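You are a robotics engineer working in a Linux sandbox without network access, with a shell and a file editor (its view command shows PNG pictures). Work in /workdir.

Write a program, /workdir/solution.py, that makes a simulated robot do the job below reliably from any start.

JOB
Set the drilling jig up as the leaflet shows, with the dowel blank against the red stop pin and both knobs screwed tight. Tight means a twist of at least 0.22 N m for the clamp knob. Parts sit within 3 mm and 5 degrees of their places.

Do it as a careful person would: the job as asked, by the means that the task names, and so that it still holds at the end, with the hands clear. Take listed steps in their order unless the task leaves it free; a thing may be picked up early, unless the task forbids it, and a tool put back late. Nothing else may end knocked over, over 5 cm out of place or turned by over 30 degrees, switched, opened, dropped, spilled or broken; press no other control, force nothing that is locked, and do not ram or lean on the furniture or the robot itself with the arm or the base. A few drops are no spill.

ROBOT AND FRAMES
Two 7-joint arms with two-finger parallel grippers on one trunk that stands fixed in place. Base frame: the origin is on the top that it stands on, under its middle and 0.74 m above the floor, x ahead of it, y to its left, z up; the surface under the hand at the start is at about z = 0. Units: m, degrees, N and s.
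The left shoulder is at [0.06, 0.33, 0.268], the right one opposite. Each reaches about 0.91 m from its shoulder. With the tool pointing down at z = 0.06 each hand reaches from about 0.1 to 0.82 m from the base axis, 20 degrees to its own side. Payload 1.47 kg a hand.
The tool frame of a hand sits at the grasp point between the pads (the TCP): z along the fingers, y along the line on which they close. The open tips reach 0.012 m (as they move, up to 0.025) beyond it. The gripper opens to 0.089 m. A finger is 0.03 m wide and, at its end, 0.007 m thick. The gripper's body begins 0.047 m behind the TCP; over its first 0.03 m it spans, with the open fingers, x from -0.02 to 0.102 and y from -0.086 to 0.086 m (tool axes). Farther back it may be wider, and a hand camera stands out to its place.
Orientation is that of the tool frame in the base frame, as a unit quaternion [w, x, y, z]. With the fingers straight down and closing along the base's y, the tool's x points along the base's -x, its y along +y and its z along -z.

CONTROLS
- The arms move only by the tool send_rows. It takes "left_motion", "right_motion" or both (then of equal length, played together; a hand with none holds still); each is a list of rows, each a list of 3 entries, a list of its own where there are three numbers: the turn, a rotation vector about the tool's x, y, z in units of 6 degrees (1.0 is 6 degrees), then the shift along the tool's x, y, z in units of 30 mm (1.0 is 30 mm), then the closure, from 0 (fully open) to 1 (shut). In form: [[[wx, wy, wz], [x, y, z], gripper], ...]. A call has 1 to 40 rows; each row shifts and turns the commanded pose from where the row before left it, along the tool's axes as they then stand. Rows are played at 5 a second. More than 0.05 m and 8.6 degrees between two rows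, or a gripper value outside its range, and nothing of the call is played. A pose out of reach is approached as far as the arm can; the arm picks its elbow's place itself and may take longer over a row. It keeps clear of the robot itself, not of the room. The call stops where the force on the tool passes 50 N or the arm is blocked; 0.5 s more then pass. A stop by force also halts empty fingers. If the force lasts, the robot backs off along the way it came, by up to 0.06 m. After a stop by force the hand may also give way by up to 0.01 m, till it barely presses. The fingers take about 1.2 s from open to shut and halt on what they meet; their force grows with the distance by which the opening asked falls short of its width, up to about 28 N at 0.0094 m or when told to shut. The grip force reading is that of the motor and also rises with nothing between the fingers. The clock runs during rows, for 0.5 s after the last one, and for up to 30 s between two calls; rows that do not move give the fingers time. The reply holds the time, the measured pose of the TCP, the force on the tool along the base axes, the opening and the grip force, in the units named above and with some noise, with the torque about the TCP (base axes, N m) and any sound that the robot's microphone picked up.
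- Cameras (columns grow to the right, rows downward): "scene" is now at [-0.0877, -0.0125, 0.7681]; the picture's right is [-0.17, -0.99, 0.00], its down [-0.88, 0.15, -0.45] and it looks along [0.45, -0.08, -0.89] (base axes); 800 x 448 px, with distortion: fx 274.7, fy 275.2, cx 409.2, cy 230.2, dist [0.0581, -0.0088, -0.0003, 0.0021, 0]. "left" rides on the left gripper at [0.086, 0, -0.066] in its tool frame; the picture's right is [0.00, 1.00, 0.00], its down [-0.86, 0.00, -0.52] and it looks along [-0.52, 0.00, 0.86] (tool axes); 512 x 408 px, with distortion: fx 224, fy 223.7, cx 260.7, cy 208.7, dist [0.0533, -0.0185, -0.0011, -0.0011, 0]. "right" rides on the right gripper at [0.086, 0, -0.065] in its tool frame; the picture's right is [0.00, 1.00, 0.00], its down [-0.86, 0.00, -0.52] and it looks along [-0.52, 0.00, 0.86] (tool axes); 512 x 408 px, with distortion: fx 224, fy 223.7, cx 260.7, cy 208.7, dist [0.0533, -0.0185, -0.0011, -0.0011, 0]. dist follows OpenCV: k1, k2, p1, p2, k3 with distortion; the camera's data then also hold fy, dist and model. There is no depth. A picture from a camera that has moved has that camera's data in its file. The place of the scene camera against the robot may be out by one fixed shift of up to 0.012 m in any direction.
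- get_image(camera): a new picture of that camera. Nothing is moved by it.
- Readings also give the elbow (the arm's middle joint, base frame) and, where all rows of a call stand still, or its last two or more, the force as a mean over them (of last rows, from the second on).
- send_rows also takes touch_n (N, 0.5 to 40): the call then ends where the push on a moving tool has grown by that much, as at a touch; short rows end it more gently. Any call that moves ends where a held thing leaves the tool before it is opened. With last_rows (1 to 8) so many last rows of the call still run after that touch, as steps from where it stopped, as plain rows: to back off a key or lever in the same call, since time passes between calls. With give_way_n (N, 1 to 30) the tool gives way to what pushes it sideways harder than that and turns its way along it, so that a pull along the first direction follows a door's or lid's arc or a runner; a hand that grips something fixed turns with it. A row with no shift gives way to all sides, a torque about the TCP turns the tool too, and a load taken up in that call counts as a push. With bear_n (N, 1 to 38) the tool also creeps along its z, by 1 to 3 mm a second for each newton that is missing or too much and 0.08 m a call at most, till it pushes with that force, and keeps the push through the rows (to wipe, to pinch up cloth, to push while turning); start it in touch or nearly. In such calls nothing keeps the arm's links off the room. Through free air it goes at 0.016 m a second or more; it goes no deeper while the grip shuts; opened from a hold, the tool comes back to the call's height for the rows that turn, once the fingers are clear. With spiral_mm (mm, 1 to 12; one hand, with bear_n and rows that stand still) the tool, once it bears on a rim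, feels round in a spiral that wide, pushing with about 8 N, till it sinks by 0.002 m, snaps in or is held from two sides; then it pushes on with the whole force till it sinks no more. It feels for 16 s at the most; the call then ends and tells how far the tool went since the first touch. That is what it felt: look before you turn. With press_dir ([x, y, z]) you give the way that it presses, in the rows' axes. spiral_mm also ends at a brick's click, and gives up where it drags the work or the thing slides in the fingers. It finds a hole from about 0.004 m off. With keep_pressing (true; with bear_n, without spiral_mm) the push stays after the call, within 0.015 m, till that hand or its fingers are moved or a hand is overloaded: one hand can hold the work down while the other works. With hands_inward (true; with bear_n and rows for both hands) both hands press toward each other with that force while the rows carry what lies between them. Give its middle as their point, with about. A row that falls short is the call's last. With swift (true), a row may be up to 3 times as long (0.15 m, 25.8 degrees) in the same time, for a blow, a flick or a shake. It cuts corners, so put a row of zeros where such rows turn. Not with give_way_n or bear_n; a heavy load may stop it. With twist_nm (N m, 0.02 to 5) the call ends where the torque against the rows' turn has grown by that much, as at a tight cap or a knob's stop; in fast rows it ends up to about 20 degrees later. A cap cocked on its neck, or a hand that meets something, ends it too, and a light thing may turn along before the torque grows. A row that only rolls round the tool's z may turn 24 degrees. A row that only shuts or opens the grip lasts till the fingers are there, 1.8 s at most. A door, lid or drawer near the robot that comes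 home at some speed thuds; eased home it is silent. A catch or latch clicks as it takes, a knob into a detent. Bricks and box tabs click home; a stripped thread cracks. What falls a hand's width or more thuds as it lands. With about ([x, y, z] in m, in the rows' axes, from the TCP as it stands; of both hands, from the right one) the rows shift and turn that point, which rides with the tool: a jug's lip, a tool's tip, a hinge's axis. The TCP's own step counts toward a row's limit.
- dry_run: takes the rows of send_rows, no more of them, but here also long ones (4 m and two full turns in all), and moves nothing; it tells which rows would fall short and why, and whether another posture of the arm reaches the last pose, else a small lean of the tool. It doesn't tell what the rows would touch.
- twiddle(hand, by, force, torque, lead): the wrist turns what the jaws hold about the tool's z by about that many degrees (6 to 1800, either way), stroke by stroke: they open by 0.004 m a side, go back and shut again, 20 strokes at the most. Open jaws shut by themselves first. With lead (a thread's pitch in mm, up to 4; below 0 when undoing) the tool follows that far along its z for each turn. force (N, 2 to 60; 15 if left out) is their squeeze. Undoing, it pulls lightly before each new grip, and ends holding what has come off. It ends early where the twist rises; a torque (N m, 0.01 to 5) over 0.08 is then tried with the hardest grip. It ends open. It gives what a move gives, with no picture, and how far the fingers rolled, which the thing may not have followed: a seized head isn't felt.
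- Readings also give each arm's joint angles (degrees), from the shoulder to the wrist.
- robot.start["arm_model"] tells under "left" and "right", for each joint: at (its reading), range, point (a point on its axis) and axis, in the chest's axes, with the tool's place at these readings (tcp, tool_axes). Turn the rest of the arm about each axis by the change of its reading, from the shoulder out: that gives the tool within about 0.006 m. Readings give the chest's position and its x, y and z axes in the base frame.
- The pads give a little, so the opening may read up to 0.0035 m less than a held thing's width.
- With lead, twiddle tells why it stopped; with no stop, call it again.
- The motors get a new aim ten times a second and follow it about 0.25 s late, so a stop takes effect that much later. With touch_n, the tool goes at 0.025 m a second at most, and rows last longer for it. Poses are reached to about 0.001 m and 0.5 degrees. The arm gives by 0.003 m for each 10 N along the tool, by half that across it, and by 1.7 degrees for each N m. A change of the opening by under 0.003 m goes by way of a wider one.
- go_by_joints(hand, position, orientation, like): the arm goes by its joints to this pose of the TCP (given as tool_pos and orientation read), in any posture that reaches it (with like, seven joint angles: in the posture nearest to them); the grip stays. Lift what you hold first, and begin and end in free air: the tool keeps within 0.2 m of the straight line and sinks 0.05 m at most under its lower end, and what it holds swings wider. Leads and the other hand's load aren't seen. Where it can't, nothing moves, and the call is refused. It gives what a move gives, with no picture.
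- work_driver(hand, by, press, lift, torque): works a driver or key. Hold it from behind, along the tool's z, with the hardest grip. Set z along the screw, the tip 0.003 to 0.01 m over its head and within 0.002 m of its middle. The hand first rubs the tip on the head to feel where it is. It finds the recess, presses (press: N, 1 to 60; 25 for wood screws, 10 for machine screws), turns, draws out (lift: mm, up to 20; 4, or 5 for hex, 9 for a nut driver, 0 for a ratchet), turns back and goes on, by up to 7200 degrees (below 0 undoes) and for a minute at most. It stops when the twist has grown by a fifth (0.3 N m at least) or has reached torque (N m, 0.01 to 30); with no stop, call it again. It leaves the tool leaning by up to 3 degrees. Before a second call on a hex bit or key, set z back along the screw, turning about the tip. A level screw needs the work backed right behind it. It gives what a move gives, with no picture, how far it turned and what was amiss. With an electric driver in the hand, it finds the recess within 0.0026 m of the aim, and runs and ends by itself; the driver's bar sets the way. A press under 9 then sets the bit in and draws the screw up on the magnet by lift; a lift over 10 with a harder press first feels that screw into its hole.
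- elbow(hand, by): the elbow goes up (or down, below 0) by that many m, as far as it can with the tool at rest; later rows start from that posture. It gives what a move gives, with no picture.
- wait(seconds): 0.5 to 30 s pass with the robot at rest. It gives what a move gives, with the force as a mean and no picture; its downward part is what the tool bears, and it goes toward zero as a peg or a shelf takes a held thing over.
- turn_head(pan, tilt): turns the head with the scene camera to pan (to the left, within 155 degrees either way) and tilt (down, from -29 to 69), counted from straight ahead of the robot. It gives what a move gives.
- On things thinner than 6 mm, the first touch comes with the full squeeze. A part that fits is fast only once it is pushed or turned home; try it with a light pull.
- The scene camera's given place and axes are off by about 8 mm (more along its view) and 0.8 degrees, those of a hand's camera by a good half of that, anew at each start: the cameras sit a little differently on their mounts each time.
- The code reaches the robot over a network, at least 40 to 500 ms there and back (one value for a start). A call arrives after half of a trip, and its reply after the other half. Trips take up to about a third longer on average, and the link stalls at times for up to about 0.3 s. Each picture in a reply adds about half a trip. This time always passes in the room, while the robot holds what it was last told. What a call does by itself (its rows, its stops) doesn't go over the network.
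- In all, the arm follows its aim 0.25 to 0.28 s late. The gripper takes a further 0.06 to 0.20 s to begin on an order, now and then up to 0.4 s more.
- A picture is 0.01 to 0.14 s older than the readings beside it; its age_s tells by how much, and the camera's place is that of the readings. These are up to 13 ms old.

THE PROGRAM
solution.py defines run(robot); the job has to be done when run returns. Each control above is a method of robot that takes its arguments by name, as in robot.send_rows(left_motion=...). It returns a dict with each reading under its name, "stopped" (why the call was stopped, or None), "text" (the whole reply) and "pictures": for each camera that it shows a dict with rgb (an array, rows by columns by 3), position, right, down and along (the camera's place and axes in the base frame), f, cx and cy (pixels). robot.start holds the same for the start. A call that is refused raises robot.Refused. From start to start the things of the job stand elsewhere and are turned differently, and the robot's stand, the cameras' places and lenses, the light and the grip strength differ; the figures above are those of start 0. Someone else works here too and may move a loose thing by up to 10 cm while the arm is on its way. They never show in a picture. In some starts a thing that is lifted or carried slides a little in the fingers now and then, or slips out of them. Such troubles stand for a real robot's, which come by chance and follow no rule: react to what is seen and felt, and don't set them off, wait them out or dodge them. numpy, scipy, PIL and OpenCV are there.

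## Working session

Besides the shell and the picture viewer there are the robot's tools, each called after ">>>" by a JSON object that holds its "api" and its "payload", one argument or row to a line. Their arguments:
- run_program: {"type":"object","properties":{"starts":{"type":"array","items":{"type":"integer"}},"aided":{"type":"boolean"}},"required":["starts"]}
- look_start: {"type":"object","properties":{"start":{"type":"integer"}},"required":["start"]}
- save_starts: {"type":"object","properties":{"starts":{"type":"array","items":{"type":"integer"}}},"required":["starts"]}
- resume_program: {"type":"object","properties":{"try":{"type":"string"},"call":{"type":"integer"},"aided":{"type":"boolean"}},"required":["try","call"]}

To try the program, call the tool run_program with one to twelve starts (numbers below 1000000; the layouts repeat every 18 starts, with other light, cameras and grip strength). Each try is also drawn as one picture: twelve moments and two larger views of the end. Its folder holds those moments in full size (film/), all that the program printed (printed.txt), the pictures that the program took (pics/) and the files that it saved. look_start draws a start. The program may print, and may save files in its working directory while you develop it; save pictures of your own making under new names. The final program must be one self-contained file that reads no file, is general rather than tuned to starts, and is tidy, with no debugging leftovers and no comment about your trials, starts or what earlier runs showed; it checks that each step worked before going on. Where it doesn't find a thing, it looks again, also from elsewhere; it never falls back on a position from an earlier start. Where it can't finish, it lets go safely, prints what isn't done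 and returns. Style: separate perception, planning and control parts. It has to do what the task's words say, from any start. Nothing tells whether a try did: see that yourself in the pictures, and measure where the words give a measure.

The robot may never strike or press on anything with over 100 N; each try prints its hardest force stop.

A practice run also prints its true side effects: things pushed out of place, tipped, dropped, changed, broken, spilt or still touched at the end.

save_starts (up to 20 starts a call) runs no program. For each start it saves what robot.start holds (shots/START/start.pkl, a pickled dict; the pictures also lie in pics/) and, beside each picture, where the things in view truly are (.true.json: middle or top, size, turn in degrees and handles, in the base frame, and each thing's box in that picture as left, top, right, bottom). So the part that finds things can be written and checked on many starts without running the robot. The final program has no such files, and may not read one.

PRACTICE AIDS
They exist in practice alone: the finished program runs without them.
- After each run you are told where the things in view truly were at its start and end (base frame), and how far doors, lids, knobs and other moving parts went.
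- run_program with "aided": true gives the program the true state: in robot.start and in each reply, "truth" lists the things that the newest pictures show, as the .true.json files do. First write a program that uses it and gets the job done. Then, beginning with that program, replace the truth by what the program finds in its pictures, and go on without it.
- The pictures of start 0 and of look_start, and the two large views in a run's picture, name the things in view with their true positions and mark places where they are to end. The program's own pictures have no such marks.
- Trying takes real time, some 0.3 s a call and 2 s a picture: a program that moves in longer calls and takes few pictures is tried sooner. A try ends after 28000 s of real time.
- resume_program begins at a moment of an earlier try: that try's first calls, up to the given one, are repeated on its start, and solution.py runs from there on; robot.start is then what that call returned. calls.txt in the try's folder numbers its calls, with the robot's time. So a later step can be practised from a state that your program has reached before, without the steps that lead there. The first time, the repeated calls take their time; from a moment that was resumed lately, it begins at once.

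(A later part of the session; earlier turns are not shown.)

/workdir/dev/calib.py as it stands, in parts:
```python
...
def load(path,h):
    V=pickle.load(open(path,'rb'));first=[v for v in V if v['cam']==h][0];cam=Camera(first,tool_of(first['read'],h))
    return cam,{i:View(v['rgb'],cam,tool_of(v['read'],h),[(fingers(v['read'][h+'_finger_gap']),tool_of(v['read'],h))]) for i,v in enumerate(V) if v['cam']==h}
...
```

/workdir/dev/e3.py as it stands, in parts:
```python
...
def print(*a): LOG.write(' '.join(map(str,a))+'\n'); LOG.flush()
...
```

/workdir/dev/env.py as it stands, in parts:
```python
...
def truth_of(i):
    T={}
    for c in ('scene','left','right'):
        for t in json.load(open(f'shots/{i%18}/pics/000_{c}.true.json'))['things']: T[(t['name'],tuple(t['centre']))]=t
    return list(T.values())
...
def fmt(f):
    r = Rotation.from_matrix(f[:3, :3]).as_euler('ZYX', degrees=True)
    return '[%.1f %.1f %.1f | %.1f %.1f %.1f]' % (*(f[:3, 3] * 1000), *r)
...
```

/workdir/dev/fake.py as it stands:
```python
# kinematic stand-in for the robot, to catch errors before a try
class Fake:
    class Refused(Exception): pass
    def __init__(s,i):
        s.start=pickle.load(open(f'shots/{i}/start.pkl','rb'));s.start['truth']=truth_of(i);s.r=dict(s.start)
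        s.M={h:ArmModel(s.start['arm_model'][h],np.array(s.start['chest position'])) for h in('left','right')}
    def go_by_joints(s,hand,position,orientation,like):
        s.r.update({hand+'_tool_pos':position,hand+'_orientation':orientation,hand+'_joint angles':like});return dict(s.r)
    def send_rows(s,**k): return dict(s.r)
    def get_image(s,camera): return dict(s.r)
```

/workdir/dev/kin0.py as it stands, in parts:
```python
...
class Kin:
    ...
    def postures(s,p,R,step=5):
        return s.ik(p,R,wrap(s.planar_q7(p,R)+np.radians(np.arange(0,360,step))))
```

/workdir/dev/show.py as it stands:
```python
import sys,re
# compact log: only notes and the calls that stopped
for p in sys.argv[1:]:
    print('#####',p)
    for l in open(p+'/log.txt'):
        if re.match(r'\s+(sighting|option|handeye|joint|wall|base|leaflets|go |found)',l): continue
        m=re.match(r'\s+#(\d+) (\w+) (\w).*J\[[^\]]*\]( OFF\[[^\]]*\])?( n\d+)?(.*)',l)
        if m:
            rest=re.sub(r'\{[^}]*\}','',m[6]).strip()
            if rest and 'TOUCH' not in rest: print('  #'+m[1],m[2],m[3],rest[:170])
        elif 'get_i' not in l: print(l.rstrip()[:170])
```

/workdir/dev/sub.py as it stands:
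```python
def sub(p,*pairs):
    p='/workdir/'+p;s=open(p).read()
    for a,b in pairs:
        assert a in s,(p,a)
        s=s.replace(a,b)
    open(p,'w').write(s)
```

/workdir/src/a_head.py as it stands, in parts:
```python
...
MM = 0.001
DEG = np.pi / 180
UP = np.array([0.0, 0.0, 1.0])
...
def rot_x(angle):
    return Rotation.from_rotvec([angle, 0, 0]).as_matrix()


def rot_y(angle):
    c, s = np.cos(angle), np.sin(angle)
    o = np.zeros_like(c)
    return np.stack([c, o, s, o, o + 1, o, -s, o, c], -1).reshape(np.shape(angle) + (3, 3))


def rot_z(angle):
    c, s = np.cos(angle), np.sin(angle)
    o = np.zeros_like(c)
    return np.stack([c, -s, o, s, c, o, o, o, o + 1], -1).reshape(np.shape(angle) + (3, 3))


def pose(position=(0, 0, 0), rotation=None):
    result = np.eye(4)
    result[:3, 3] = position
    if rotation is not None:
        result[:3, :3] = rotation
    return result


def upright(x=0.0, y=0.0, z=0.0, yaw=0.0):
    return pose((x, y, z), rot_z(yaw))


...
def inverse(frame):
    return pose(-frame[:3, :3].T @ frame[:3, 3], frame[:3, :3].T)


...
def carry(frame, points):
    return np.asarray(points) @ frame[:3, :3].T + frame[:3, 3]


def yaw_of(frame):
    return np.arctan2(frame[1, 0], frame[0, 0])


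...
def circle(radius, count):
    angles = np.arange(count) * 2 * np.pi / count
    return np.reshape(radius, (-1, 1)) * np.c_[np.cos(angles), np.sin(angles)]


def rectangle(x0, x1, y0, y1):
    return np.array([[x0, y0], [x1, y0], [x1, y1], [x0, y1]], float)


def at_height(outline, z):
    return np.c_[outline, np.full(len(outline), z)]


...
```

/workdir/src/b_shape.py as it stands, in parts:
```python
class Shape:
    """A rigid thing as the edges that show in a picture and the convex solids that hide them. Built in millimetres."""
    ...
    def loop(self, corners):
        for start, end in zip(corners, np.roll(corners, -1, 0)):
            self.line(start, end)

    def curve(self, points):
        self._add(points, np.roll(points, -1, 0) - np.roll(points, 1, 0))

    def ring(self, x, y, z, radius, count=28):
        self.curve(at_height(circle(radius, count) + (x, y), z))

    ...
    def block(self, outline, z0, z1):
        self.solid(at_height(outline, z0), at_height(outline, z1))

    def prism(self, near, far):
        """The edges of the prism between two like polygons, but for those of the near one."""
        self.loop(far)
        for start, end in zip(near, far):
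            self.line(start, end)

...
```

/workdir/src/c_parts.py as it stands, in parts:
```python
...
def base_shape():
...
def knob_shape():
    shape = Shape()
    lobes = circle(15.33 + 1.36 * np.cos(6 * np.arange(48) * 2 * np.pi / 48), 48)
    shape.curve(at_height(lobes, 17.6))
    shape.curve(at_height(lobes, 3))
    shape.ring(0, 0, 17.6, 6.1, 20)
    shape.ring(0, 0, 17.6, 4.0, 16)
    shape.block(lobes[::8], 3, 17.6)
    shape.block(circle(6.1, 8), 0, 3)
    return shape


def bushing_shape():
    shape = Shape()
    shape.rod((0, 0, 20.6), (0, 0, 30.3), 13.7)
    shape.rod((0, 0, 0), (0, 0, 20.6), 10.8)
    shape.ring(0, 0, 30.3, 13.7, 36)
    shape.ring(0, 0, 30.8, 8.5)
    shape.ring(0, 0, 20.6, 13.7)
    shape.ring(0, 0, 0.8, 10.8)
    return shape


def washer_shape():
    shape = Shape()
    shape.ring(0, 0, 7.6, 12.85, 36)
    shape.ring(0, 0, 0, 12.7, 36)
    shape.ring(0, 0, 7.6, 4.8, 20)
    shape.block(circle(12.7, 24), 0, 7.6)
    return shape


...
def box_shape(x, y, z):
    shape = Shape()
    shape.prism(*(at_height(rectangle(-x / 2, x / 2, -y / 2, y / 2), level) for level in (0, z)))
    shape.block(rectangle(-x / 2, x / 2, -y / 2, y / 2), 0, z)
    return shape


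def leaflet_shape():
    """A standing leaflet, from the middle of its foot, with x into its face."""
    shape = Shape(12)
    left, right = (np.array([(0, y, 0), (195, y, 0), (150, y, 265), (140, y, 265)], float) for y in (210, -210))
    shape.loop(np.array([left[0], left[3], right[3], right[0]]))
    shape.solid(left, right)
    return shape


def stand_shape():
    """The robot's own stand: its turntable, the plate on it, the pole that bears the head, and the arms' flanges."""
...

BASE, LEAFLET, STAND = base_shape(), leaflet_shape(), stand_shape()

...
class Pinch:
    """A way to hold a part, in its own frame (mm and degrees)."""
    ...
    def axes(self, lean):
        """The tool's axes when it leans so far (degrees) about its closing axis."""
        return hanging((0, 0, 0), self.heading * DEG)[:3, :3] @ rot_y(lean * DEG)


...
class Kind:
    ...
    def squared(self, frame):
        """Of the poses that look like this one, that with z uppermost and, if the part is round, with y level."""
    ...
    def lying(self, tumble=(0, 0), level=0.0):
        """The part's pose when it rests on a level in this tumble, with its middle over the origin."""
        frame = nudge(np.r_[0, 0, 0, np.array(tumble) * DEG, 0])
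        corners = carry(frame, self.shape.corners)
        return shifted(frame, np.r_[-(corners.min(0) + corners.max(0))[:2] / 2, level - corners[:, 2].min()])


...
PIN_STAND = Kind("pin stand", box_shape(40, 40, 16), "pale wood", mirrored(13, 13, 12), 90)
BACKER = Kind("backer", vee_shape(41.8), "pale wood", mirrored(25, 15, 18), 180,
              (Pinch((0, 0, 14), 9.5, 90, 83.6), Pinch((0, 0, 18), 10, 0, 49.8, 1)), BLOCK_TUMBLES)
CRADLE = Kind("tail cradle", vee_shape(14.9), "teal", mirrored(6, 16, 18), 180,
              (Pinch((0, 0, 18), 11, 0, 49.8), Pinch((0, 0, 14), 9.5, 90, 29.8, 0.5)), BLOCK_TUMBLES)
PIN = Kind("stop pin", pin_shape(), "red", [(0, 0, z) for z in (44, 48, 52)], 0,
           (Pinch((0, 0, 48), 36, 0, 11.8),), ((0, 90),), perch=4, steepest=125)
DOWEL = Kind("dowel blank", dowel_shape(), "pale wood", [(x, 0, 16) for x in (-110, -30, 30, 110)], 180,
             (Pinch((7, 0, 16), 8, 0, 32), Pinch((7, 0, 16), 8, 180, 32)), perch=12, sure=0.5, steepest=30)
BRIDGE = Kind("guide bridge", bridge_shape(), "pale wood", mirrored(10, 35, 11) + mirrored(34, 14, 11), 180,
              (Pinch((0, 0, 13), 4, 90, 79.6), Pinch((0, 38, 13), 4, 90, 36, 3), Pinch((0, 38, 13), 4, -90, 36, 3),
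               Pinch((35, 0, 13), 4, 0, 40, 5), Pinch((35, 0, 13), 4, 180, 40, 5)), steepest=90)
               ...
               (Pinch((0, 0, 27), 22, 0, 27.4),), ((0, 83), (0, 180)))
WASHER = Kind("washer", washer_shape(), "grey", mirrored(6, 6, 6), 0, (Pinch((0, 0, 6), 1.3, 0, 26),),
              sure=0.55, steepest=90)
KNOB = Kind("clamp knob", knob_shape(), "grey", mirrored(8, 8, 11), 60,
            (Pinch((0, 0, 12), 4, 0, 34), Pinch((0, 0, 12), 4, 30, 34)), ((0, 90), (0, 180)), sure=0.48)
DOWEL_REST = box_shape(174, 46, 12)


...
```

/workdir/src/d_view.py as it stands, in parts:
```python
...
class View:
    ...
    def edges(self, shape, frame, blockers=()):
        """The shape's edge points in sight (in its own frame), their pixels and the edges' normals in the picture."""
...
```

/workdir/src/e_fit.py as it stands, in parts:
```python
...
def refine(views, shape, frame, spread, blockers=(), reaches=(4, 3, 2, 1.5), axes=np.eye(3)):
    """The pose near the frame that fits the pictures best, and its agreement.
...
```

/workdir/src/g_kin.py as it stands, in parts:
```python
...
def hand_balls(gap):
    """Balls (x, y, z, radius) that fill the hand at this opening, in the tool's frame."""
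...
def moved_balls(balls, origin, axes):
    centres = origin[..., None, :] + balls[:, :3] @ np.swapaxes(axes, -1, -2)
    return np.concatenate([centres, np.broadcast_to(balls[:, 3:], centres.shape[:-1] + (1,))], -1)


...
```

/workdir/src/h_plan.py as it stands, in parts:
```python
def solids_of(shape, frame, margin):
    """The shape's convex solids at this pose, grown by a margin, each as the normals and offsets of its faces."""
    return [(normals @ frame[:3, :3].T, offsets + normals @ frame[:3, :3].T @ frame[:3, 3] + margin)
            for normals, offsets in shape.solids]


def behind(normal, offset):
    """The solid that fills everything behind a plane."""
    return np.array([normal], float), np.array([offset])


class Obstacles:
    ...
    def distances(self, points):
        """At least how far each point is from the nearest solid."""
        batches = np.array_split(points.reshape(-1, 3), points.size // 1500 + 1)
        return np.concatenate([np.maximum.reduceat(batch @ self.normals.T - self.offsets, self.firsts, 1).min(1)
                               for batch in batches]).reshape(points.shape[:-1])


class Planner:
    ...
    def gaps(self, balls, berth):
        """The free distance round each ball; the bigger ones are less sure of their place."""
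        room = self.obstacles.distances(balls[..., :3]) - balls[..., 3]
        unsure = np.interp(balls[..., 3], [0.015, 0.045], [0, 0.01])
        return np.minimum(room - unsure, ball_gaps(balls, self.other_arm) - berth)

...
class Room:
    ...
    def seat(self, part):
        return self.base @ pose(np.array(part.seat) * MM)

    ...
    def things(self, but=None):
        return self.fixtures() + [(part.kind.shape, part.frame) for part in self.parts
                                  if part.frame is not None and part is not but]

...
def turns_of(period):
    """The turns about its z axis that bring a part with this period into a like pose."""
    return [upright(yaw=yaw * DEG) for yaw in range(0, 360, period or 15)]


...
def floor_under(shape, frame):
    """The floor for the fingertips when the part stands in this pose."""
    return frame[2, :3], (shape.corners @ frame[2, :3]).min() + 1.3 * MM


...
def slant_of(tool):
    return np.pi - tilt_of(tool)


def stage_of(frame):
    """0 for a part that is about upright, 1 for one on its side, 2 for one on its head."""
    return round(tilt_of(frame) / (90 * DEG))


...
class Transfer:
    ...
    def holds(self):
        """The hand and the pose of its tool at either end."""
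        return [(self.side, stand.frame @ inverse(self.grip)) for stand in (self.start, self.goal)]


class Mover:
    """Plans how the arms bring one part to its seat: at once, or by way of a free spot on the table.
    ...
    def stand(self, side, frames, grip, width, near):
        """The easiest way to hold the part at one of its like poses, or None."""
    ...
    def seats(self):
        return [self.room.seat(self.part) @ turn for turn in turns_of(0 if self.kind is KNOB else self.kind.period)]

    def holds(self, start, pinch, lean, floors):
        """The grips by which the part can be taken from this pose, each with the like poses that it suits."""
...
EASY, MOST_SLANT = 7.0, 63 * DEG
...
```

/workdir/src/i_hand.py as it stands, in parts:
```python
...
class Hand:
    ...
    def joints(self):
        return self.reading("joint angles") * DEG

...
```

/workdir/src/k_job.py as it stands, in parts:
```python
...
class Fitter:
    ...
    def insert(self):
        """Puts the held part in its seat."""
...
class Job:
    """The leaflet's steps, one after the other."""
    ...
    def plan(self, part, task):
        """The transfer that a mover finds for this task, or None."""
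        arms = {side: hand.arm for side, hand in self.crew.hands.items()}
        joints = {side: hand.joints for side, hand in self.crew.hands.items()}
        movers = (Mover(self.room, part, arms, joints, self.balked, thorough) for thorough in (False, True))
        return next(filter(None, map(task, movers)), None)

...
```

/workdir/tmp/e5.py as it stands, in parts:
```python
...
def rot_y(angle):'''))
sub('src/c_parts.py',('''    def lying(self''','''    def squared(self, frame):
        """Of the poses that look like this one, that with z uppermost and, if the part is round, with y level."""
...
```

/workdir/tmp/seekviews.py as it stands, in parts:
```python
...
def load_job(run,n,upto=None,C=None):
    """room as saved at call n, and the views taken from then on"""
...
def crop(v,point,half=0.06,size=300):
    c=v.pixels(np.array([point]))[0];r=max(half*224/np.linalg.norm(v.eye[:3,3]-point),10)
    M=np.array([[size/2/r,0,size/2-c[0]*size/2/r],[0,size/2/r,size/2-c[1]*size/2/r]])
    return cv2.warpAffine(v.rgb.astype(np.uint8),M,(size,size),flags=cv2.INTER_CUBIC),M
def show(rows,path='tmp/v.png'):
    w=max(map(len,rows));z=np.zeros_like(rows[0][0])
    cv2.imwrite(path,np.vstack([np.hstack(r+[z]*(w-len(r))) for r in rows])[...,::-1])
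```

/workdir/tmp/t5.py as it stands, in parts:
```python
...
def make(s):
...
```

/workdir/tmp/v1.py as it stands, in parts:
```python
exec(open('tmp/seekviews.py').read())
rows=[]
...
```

View /workdir/tmp/v.png

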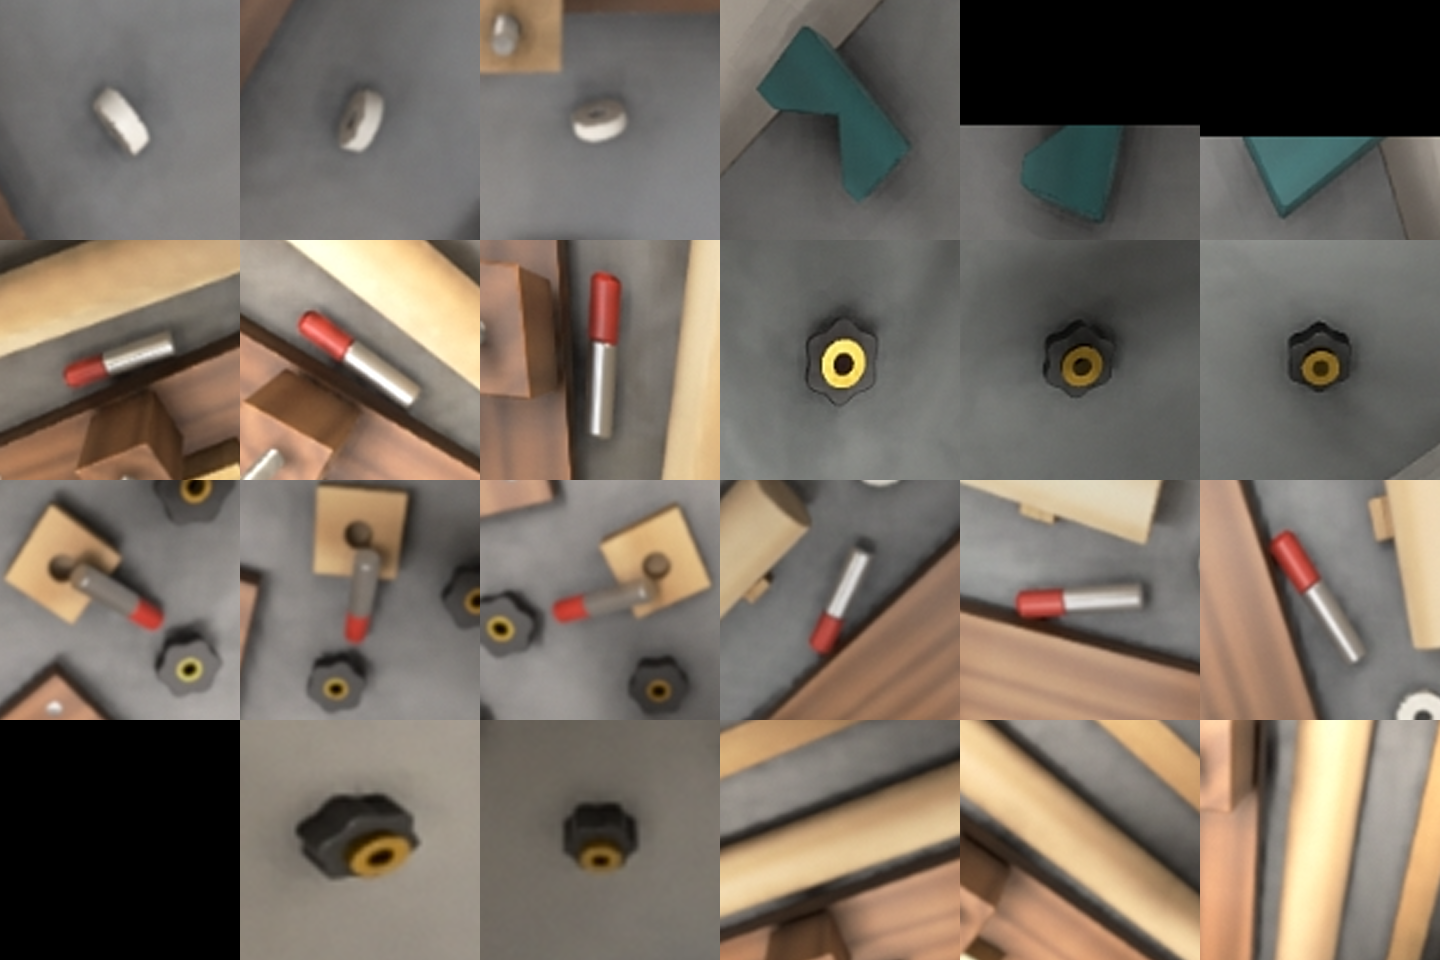

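```bash
cd /workdir && cat > tmp/v2.py <<'E'
exec(open('tmp/seekviews.py').read())
print([(t['name'],t['size'] if 'size' in t else t) for t in truth_of(1) if 'rest' in t['name'] or 'stand' in t['name'] or 'pin' in t['name'] or 'knob' in t['name']])
def ov(v,pt,half,shape,frame,size=400):
    im,M=crop(v,pt,half,size)
    for p in v.edges(shape,frame)[1]@M[:,:2].T+M[:,2]: cv2.circle(im,tuple((p*16).astype(int)),16,(0,255,0),-1,cv2.LINE_AA,4)
    return im
job,V=load_job('019_start307',131)
sh,fr=job.room.holders[DOWEL];print(fmt(fr))
rows=[[ov(v,fr[:3,3],0.11,sh,fr) for v in V[:3]]]
job,V=load_job('019_start303',434)
S=Shape()
for z in (0,3.5): S.ring(0,0,z,9)
S.ring(0,0,0,4)
lobes = circle(15.33 + 1.36 * np.cos(6 * np.arange(48) * 2 * np.pi / 48), 48)
S.curve(at_height(lobes,3.5));S.curve(at_height(lobes,17.6));S.block(lobes[::8],3.5,17.6);S.block(circle(9,12),0,3.5)
f=pose((0.225,-0.4385,0.0176),rot_z(-134*DEG)@rot_x(np.pi))
f,s=refine(V[:3],S,f,[2*MM,2*MM,0,0,0,0.1]);print(fmt(f),s)
rows.append([ov(v,f[:3,3],0.025,S,f) for v in V[:3]])
show(rows)
E
python3 tmp/v2.py; python3 dev/show.py runs/019_start304 | sed -n '/== 108/,$p' | cut -c1-150 | head -40
```

```text
[('stop pin', [0.012, 0.012, 0.058]), ('clamp knob', [0.034, 0.034, 0.018]), ('clamp knob', [0.034, 0.034, 0.018]), ('pin stand', [0.04, 0.04, 0.016]), ('single dowel rest', [0.174, 0.046, 0.017])]
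[471.3 -26.1 0.0 | 89.2 0.0 0.0]
[224.7 -438.1 17.6 | -134.6 0.0 -180.0] 0.7797635635152282
== 108 stop pin
 spot stop pin [331.4 -178.6 5.9 | -170.4 -90.0 0.0] 0.58 16 [441.4 -221.7 30.5 | -168.2 -63.8 180.0] 0.54 57 [442.1 -221.3 28.5 | -167.9 -66.4 -180.0
XX spot cpu 23 [ 417. -227.   18.] truth [(array([ 415., -227.,   17.]), array([-3., 37.]), -53.0)]
== 118 stop pin
 seen [439.7 -222.2 30.5 | 11.7 63.8 -180.0] [-0.8 0.2 1.7 | 0.1 -0.0 0.1] 0.6
   in hand [0.2 -0.1 -0.0 | 0.0 -0.0 0.0] 0.72 [1.5 -0.1 -1.4 | -0.0 0.1 0.0] 0.73 [1.3 -0.1 2.1 | 0.0 -4.0 -0.0] 0.63
   at [-78.9   0.    0. ] entry 5.0
   at [-0.9 -0.1 -0.3] entry 5.0
   at [-0.9 -0.1 -0.3] entry 5.0
== 139 stop pin
 seen [223.1 -21.3 5.9 | -149.9 90.0 0.0] [0.0 -2.9 -0.2 | 0.0 -0.0 -0.1] 0.59
   in hand [-0.4 -0.1 -0.2 | 0.0 -0.1 0.0] 0.48 [3.0 -0.1 -0.6 | 0.0 -4.0 -0.0] 0.41 [-6.4 -0.1 -4.9 | -0.0 15.9 0.1] 0.50
   at [-78.1  -0.4   0.5] entry 5.0
   at [-0.3 -0.2 -0.3] entry 5.0
   at [-0.3 -0.2 -0.3] entry 5.0
== 155 stop pin
 seen [224.5 -23.6 5.9 | -149.6 90.0 0.0] [0.0 -0.2 -0.3 | 0.0 -0.0 -0.4] 0.62
   in hand [-0.4 -0.2 -0.4 | 0.0 -0.1 0.0] 0.49 [3.0 -0.0 -0.7 | 0.0 -4.0 -0.0] 0.38 [-5.2 -0.1 -6.3 | -0.0 15.9 0.1] 0.49
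   at [-77.9  -0.2  -1.3] entry 5.0
   at [-0.4  0.1 -0.4] entry 5.0
   at [-0.4  0.1 -0.4] entry 5.0
== 171 stop pin
 seen [224.4 -23.9 5.9 | -149.8 90.0 0.0] [-0.0 -0.0 -0.0 | 0.0 -0.0 -0.2] 0.6
   in hand [-0.2 -0.2 -0.3 | -0.0 -0.1 0.0] 0.46 [1.1 -0.2 -1.7 | -0.0 -0.1 0.0] 0.47 [-5.0 -0.1 -6.0 | 0.0 16.0 0.1] 0.51
   at [-79.1   0.   -0.4] entry 5.0
   at [-0.2 -0.1 -0.4] entry 5.0
   at [-0.2 -0.1 -0.4] entry 5.0
== 187 stop pin
 seen [224.3 -24.0 5.9 | -149.7 90.0 0.0] [0.0 0.0 0.0 | -0.0 0.0 -0.3] 0.6
   in hand [-0.3 -0.1 -0.3 | -0.0 -0.1 0.0] 0.48 [1.6 -0.1 0.7 | -0.0 -4.0 0.0] 0.46 [-0.3 -0.1 -0.3 | -0.0 -0.1 0.0] 0.48
   at [-78.4  -0.3   0.1] entry 5.0
   at [-0.3  0.3  0.4] entry 5.0
   at [-0.3  0.3  0.4] entry 5.0
== 203 stop pin
 seen [221.7 -25.8 5.9 | -149.9 90.0 0.0] [-0.0 0.2 3.2 | 0.0 -0.0 -0.1] 0.59
   in hand [0.0 -0.2 0.5 | 0.0 0.2 0.0] 0.34 [1.1 -0.1 -4.5 | -0.0 -0.1 0.0] 0.47 [-4.7 -0.1 -9.2 | 0.0 16.0 0.1] 0.46
   at [-78.1  -0.4   0.6] entry 5.0
   at [0.1 0.1 0.3] entry 5.0
   at [0.1 0.1 0.3] entry 5.0
== 219 stop pin
```

View /workdir/tmp/v.png

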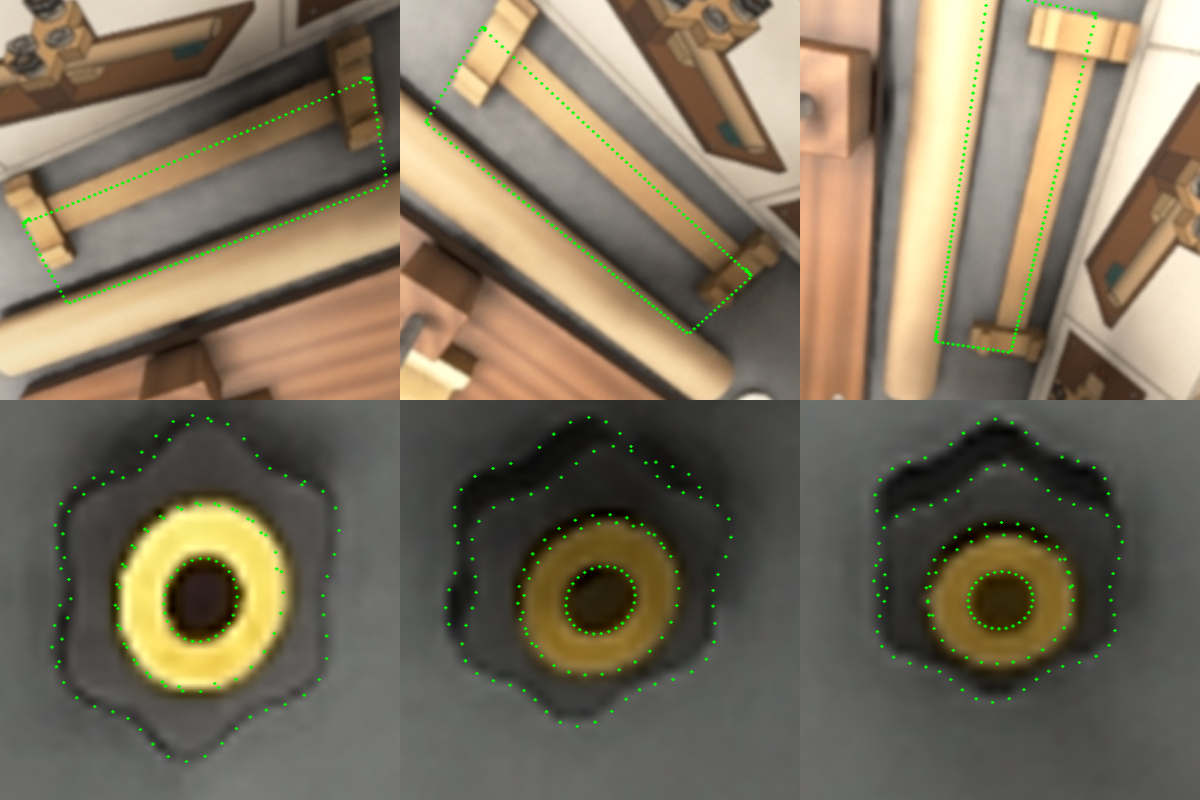

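```bash
cd /workdir && cp -r src src_bak4 && python3 - <<'E'
import sys;sys.path.insert(0,'dev')
from sub import sub
sub('src/c_parts.py',
('''    shape.curve(at_height(lobes, 3))
    shape.ring(0, 0, 17.6, 6.1, 20)
    shape.ring(0, 0, 17.6, 4.0, 16)
    shape.block(lobes[::8], 3, 17.6)
    shape.block(circle(6.1, 8), 0, 3)
''','''    shape.curve(at_height(lobes, 3.3))
    for z, radius in ((17.6, 6.1), (0, 9.3)):
        shape.ring(0, 0, z, radius, round(3.2 * radius))
        shape.ring(0, 0, z, 4.0, 16)
    shape.block(lobes[::8], 3.3, 17.6)
    shape.block(circle(9.3, 12), 0, 3.3)
'''),
('''    shape.ring(0, 0, 0.8, 10.8)
''','''    shape.ring(0, 0, 0.8, 10.8)
    shape.ring(0, 0, 0, 8.3)
'''),
('''    shape.ring(0, 0, 7.6, 4.8, 20)
''','''    for z in (0, 7.6):
        shape.ring(0, 0, z, 4.8, 20)
'''),
('''def leaflet_shape():''','''def dowel_rest_shape():
    shape = Shape()
    shape.block(rectangle(-80, 80, -8, 8), 0, 7)
    for x in (-80, 80):
        shape.block(rectangle(x - 8, x + 8, -23, 23), 0, 12)
    return shape


def leaflet_shape():'''),
("DOWEL_REST = box_shape(174, 46, 12)\n",""),
("BASE, LEAFLET, STAND = base_shape(), leaflet_shape(), stand_shape()","BASE, DOWEL_REST, LEAFLET, STAND = base_shape(), dowel_rest_shape(), leaflet_shape(), stand_shape()"),
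("(Pinch((0, 0, 6), 1.3, 0, 26),),\n","(Pinch((0, 0, 6), 1.3, 0, 26),), ((0, 90),),\n"))
E
cat > tmp/v3.py <<'E'
exec(open('tmp/seekviews.py').read())
def ov(v,pt,half,shape,frame,size=400):
    im,M=crop(v,pt,half,size)
    for p in v.edges(shape,frame)[1]@M[:,:2].T+M[:,2]: cv2.circle(im,tuple((p*16).astype(int)),16,(0,255,0),-1,cv2.LINE_AA,4)
    return im
job,V=load_job('019_start307',131)
sh,fr=job.room.holders[DOWEL]
S=Shape()
def box(x0,x1,y0,y1,z):
    r=rectangle(x0,x1,y0,y1);S.prism(at_height(r,0),at_height(r,z));S.loop(at_height(r,0));S.block(r,0,z)
box(-73,73,-7,7,5);box(73,87,-23,23,12);box(-87,-73,-23,23,12)
f,s=refine(V[:3],S,fr,[5*MM,5*MM,0,0,0,0.05],reaches=(8,6,4,3,2));print(fmt(fr),fmt(f),s)
rows=[[ov(v,fr[:3,3],0.11,S,f) for v in V[:3]]]
job,V=load_job('019_start302',130)
f=pose((0.4171,-0.0194,0.0059),rot_z(-95.3*DEG)@rot_y(-90*DEG))
f,s=refine(V[:3],PIN.shape,f,[2*MM,2*MM,0,0,0,0.1]);print(fmt(f),s)
rows.append([ov(v,carry(f,PIN.middle),0.04,PIN.shape,f) for v in V[:3]])
show(rows)
E
python3 tmp/v3.py
```

```text
[471.3 -26.1 0.0 | 89.2 0.0 0.0] [475.4 -27.1 0.0 | 89.1 -0.0 0.0] 0.36874736094229704
[417.3 -19.8 5.9 | -95.4 -90.0 0.0] 0.5210513654941342<sys>:0: UserWarning: Gimbal lock detected. Setting third angle to zero since it is not possible to uniquely determine all angles.
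```

View /workdir/tmp/v.png

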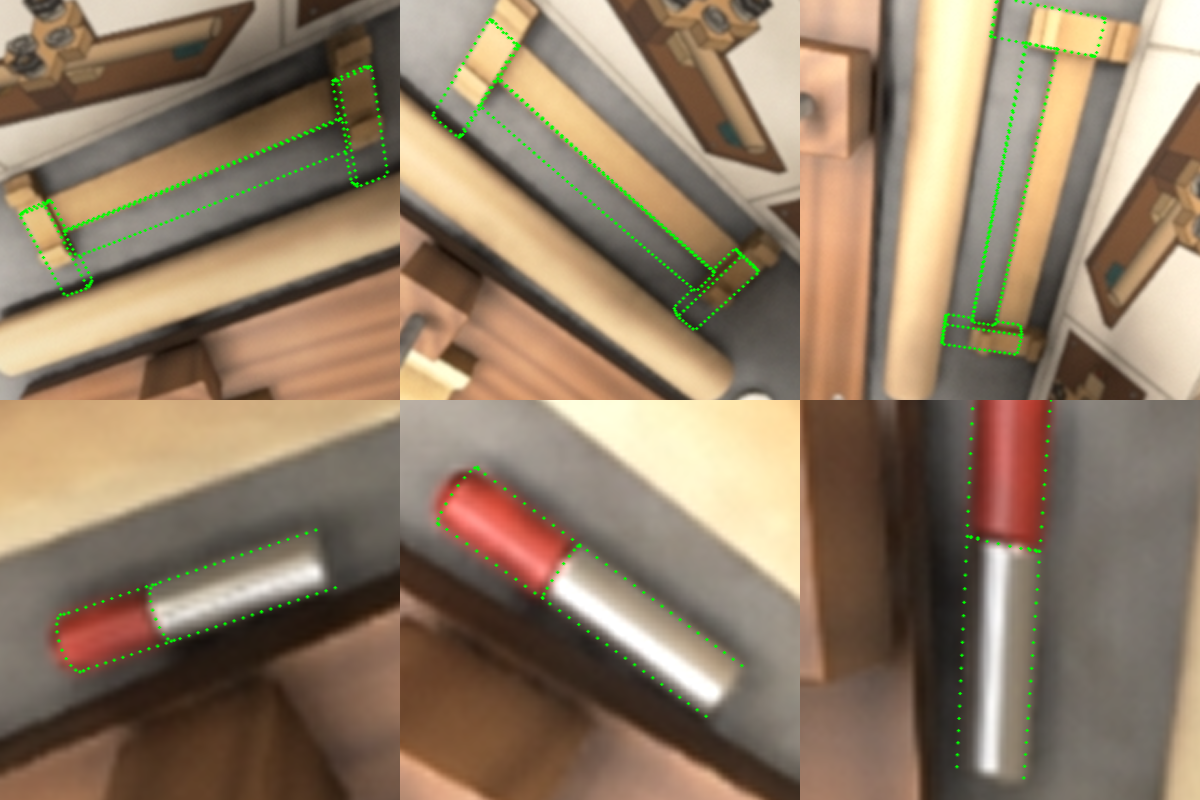

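```bash
cd /workdir && cat > tmp/mc.py <<'E'
exec(open('tmp/t5.py').read().split("if __name__")[0])
import os,warnings;warnings.filterwarnings('ignore')
def cached(s):
    job=Job(Fake(s));room=job.room;p=f'tmp/room{s}.pkl'
    if not os.path.exists(p):
        r=make(s).room;pickle.dump((r.base,r.leaflets,r.wall,[q.frame for q in r.parts],{k.name:f for k,(sh,f) in r.holders.items()}),open(p,'wb'))
    room.base,room.leaflets,room.wall,F,Hd=pickle.load(open(p,'rb'));room.doubt=0
    for q,f in zip(room.parts,F): q.frame=f
    set_holders(room,Hd)
    return job
def set_holders(room,Hd):
    for k,sh in ((PIN,PIN_STAND.shape),(DOWEL,DOWEL_REST)):
        if k.name in Hd: room.holders[k]=(sh,Hd[k.name])
def case(seed,idx=None):
    rng=np.random.default_rng(seed);s=seed%18;job=cached(s);room=job.room
    i=rng.integers(11) if idx is None else idx
    if room.parts[i].frame is None: return None
    for q in room.parts[:i]: q.frame,q.seated=room.seat(q),True
    p=room.parts[i];k=p.kind;o=p.frame[:3,3]
    rests=[(0,0),*k.tumbles][1 if k is PIN else 0:]
    for _ in range(500):
        t=rests[rng.integers(len(rests))]
        xy=o[:2]+rng.normal(size=2)*(0.03 if k in (DOWEL,BRIDGE,BACKER,CRADLE) else 0.07)
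        yaw=yaw_of(p.frame)+rng.normal()*0.1 if k is DOWEL else rng.uniform(0,2*np.pi)
        f=k.squared(upright(*xy,0,yaw)@k.lying(t))
        pts=carry(f,np.vstack([k.shape.corners,k.shape.points,*[r[0] for r in k.shape.rods]]))
        S=[behind((0,1,0),room.wall),behind((-1,0,0),-room.back)]+[x for sh,fr in room.things(p)+list(room.holders.values()) for x in solids_of(sh,fr,0)]
        d=Obstacles(S).distances(pts).min()
        if d>0 and xy[0]>-0.02 and (d<0.004 or rng.random()<0.25): break
    p.frame=f;return job,p,t,d
def chain(job,p,verbose=False):
    o=[];t0=time.process_time()
    for n in range(6):
        T=job.plan(p,Mover.best)
        if T is None: o.append('NONE');break
        g=inverse(T.grip)
        o.append('%s%.0f/%.0f'%(T.side[0],T.cost,slant_of(T.start.frame@g)/DEG))
        if verbose: print('  ',T.side,fmt(T.start.frame@g),np.round(T.start.postures[1]/DEG),'->',fmt(T.goal.frame@g),np.round(T.goal.postures[1]/DEG),fmt(T.goal.frame))
        if T.to_seat: break
        p.frame=p.kind.squared(T.goal.frame)
    else: o.append('LOOP')
    return ' '.join(o)+' (%.0fs)'%(time.process_time()-t0)
if __name__=='__main__':
    for a in sys.argv[1:]:
        if a=='-v': continue
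        seed,idx=(list(map(int,a.split(':')))+[None])[:2]
        c=case(seed,idx)
        if c: job,p,t,d=c;print(a,p.kind.name.split()[-1],t,np.round(p.frame[:2,3]/MM),'gap %.0f'%(d/MM),chain(job,p,'-v' in sys.argv),flush=True)
E
(timeout 560 python3 tmp/mc.py 0:2 1:2 2:2 3:3 4:3 5:5 6:5 7:7 8:7 9:9 10:9 > tmp/mc_a.txt &  timeout 560 python3 tmp/mc.py 11:0 12:0 14:1 15:1 16:4 17:10 29:10 30:6 32:8 33:2 > tmp/mc_b.txt; wait); cat tmp/mc_a.txt tmp/mc_b.txt
```

```text
0:2 pin (0, 90) [ 313. -265.] gap 4 NONE (1s)
1:2 pin (0, 90) [ 348. -187.] gap 4 r7/15 l3/0 l3/0 l3/0 l3/0 l3/0 LOOP (8s)
2:2 pin (0, 90) [ 516. -291.] gap 1 r4/0 r5/0 l3/0 l3/0 l3/0 l3/0 LOOP (5s)
3:3 blank (0, 0) [ 511. -225.] gap 2 NONE (15s)
4:3 blank (0, 0) [455. -91.] gap 4 l1/0 (1s)
5:5 bushing (0, 180) [ 138. -307.] gap 4 NONE (11s)
6:5 bushing (0, 180) [249. -58.] gap 1 l3/0 l3/0 l3/0 l3/0 l3/0 l3/0 LOOP (27s)
7:7 washer (0, 90) [ 136. -302.] gap 4 NONE (9s)
8:7 washer (0, 0) [ 177. -413.] gap 67 r7/30 (17s)
9:9 knob (0, 180) [ 229. -190.] gap 19 l3/0 l3/0 l3/0 l3/0 l3/0 l3/0 LOOP (33s)
10:9 knob (0, 180) [ 316. -435.] gap 26 r7/15 l3/0 l2/0 l2/0 l2/0 l2/0 LOOP (26s)
11:0 backer (0, 0) [477. 242.] gap 41 l2/0 (1s)
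12:0 backer (180, 0) [313. 183.] gap 18 l10/30 l10/32 l2/0 (10s)
14:1 cradle (0, 0) [ 239. -198.] gap 4 l2/0 (1s)
15:1 cradle (180, 0) [ 530. -410.] gap 86 r11/30 r10/32 r3/0 (2s)
16:4 bridge (0, 0) [138.  56.] gap 12 l6/0 (1s)
29:10 knob (0, 180) [ 552. -350.] gap 88 r4/0 r3/0 r3/0 r3/0 r3/0 r3/0 LOOP (33s)
30:6 bushing (0, 0) [ 389. -420.] gap 3 r7/15 (2s)
32:8 washer (0, 0) [ 457. -321.] gap 16 r4/0 (3s)
33:2 pin (0, 90) [ 481. -408.] gap 50 r4/0 r4/0 r4/0 r4/0 r4/0 r4/0 LOOP (8s)
```

```bash
cd /workdir && cat > tmp/d1.py <<'E'
exec(open('tmp/mc.py').read().split("if __name__=='__main__':\n    for a")[0])
job,p,t,d=case(33,2);room=job.room
H=job.crew.hands
for idx,tum in ((2,(0,90)),(5,(0,83)),(7,(0,90)),(9,(0,90)),(9,(0,180)),(5,(0,180))):
    p=room.parts[idx];k=p.kind;pinch=k.pinches[0]
    st=k.squared(upright(0.42,-0.41,0,np.pi)@k.lying(tum))
    m=Mover(room,p,{s:H[s].arm for s in H},{s:H[s].joints for s in H},[],True)
    up=k.lying() if stage_of(st)==1 else k.lying(k.tumbles[0])
    for lean in ((30,45,58,-30,-45,-58) if stage_of(st)==1 else (135,150,122,-135,-150,-122)):
        ends=[e for e in (up@t for t in turns_of(180)) if slant_of(e[:3,:3]@pinch.axes(lean))<MOST_SLANT]
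        if not ends: print(k.name,lean,'no ends');continue
        hs=list(m.holds(st,pinch,lean,[floor_under(k.shape,ends[0])]))
        o=''
        if hs:
            g,fr=hs[0];hb=hand_balls(pinch.width*MM+0.006)
            lo=lambda T:round((carry(T,hb[:,:3])[:,2]-hb[:,3]).min()/MM,1)
            o=(fmt(g),lo(fr[0]@inverse(g)),lo(ends[0]@inverse(g)))
        print(k.name,tum,lean,len(hs),o)
E
python3 tmp/d1.py
```

```text
stop pin (0, 90) 30 1 ('[-14.0 0.0 66.0 | 0.0 -30.0 180.0]', np.float64(-33.9), np.float64(35.2))
stop pin (0, 90) 45 1 ('[-23.9 0.0 57.4 | 0.0 -45.0 180.0]', np.float64(0.1), np.float64(29.4))
stop pin (0, 90) 58 2 ('[-30.7 0.0 48.1 | 0.0 -58.0 180.0]', np.float64(1.5), np.float64(25.7))
stop pin (0, 90) -30 1 ('[14.0 0.0 66.0 | 0.0 30.0 180.0]', np.float64(1.4), np.float64(35.2))
stop pin (0, 90) -45 1 ('[23.9 0.0 57.4 | 0.0 45.0 180.0]', np.float64(1.5), np.float64(28.1))
stop pin (0, 90) -58 2 ('[30.7 0.0 48.1 | 0.0 58.0 180.0]', np.float64(1.5), np.float64(-5.1))
drill bushing (0, 83) 30 10 ('[-3.5 0.0 33.8 | 0.0 -30.0 180.0]', np.float64(-17.7), np.float64(2.8))
drill bushing (0, 83) 45 13 ('[-9.1 0.0 32.1 | 0.0 -45.0 180.0]', np.float64(2.8), np.float64(1.7))
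drill bushing (0, 83) 58 19 ('[-17.9 0.0 28.9 | 0.0 -58.0 180.0]', np.float64(1.8), np.float64(5.1))
drill bushing (0, 83) -30 10 ('[3.5 0.0 33.8 | 0.0 30.0 180.0]', np.float64(2.3), np.float64(2.8))
drill bushing (0, 83) -45 13 ('[9.1 0.0 32.1 | 0.0 45.0 180.0]', np.float64(2.8), np.float64(-0.3))
drill bushing (0, 83) -58 19 ('[17.9 0.0 28.9 | 0.0 58.0 180.0]', np.float64(1.8), np.float64(-26.1))
washer (0, 90) 30 0 
washer (0, 90) 45 0 
washer (0, 90) 58 0 
washer (0, 90) -30 0 
washer (0, 90) -45 0 
washer (0, 90) -58 0 
clamp knob (0, 90) 30 2 ('[-6.0 0.0 30.5 | 0.0 -30.0 180.0]', np.float64(-33.9), np.float64(1.9))
clamp knob (0, 90) 45 2 ('[-13.5 0.0 30.5 | 0.0 -45.0 180.0]', np.float64(-0.7), np.float64(4.2))
clamp knob (0, 90) 58 2 ('[-15.2 0.0 26.0 | 0.0 -58.0 180.0]', np.float64(3.2), np.float64(1.7))
clamp knob (0, 90) -30 2 ('[6.0 0.0 30.5 | 0.0 30.0 180.0]', np.float64(2.2), np.float64(1.9))
clamp knob (0, 90) -45 2 ('[13.5 0.0 30.5 | 0.0 45.0 180.0]', np.float64(1.8), np.float64(1.6))
clamp knob (0, 90) -58 2 ('[15.2 0.0 26.0 | 0.0 58.0 180.0]', np.float64(3.2), np.float64(-30.0))
clamp knob (0, 180) 135 0 
clamp knob (0, 180) 150 0 
clamp knob (0, 180) 122 0 
clamp knob (0, 180) -135 0 
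clamp knob (0, 180) -150 0 
clamp knob (0, 180) -122 0 
drill bushing (0, 180) 135 0 
drill bushing 150 no ends
drill bushing (0, 180) 122 0 
drill bushing (0, 180) -135 0 
drill bushing -150 no ends
drill bushing (0, 180) -122 0 
```

```bash
cd /workdir && cat > tmp/d2.py <<'E'
exec(open('tmp/mc.py').read().split("if __name__=='__main__':\n    for a")[0])
job,p,t,d=case(33,2);room=job.room
H=job.crew.hands
k=p.kind;pinch=k.pinches[0]
m=Mover(room,p,{s:H[s].arm for s in H},{s:H[s].joints for s in H},[],True)
print(fmt(room.base),room.wall)
for yaw in range(0,360,45):
    st=k.squared(upright(0.42,-0.38,0,yaw*DEG)@k.lying((0,90)));o=[]
    for lean in (45,58,-30,-45,-58):
        hs=list(m.holds(st,pinch,lean,[floor_under(k.shape,k.lying()),(UP,0.036)]))
        if not hs: o.append('%d:nohold'%lean);continue
        g,fr=hs[0]
        s=m.stand('right',fr,g,0.0118,m.joints['right'])
        T=fr[0]@inverse(g)
        sp=m.planners['right'].gaps(moved_balls(hand_balls(0.018),T[:3,3],T[:3,:3]),0.013)
        e=m.stand('right',m.seats(),g,0.0118,m.joints['right']) if yaw==0 else None
        o.append('%d:%s(%.0f b%d)%s'%(lean,s and round(s.cost,1),sp.min()/MM,sp.argmin(),e and '>%.1f'%e.cost or ''))
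    print(yaw,np.round(st[:3,2],1),*o)
E
python3 tmp/d2.py
```

```text
[335.0 -80.0 0.0 | -90.0 0.0 0.0] -0.5239999999999996
0 [1. 0. 0.] 45:nohold 58:nohold -30:nohold -45:nohold -58:nohold
45 [0.7 0.7 0. ] 45:nohold 58:nohold -30:nohold -45:nohold -58:nohold
90 [0. 1. 0.] 45:nohold 58:nohold -30:nohold -45:nohold -58:nohold
135 [-0.7  0.7  0. ] 45:nohold 58:nohold -30:nohold -45:nohold -58:nohold
180 [-1.  0.  0.] 45:nohold 58:nohold -30:nohold -45:nohold -58:nohold
225 [-0.7 -0.7  0. ] 45:nohold 58:nohold -30:nohold -45:nohold -58:nohold
270 [-0. -1.  0.] 45:nohold 58:nohold -30:nohold -45:nohold -58:nohold
315 [ 0.7 -0.7  0. ] 45:nohold 58:nohold -30:nohold -45:nohold -58:nohold
```

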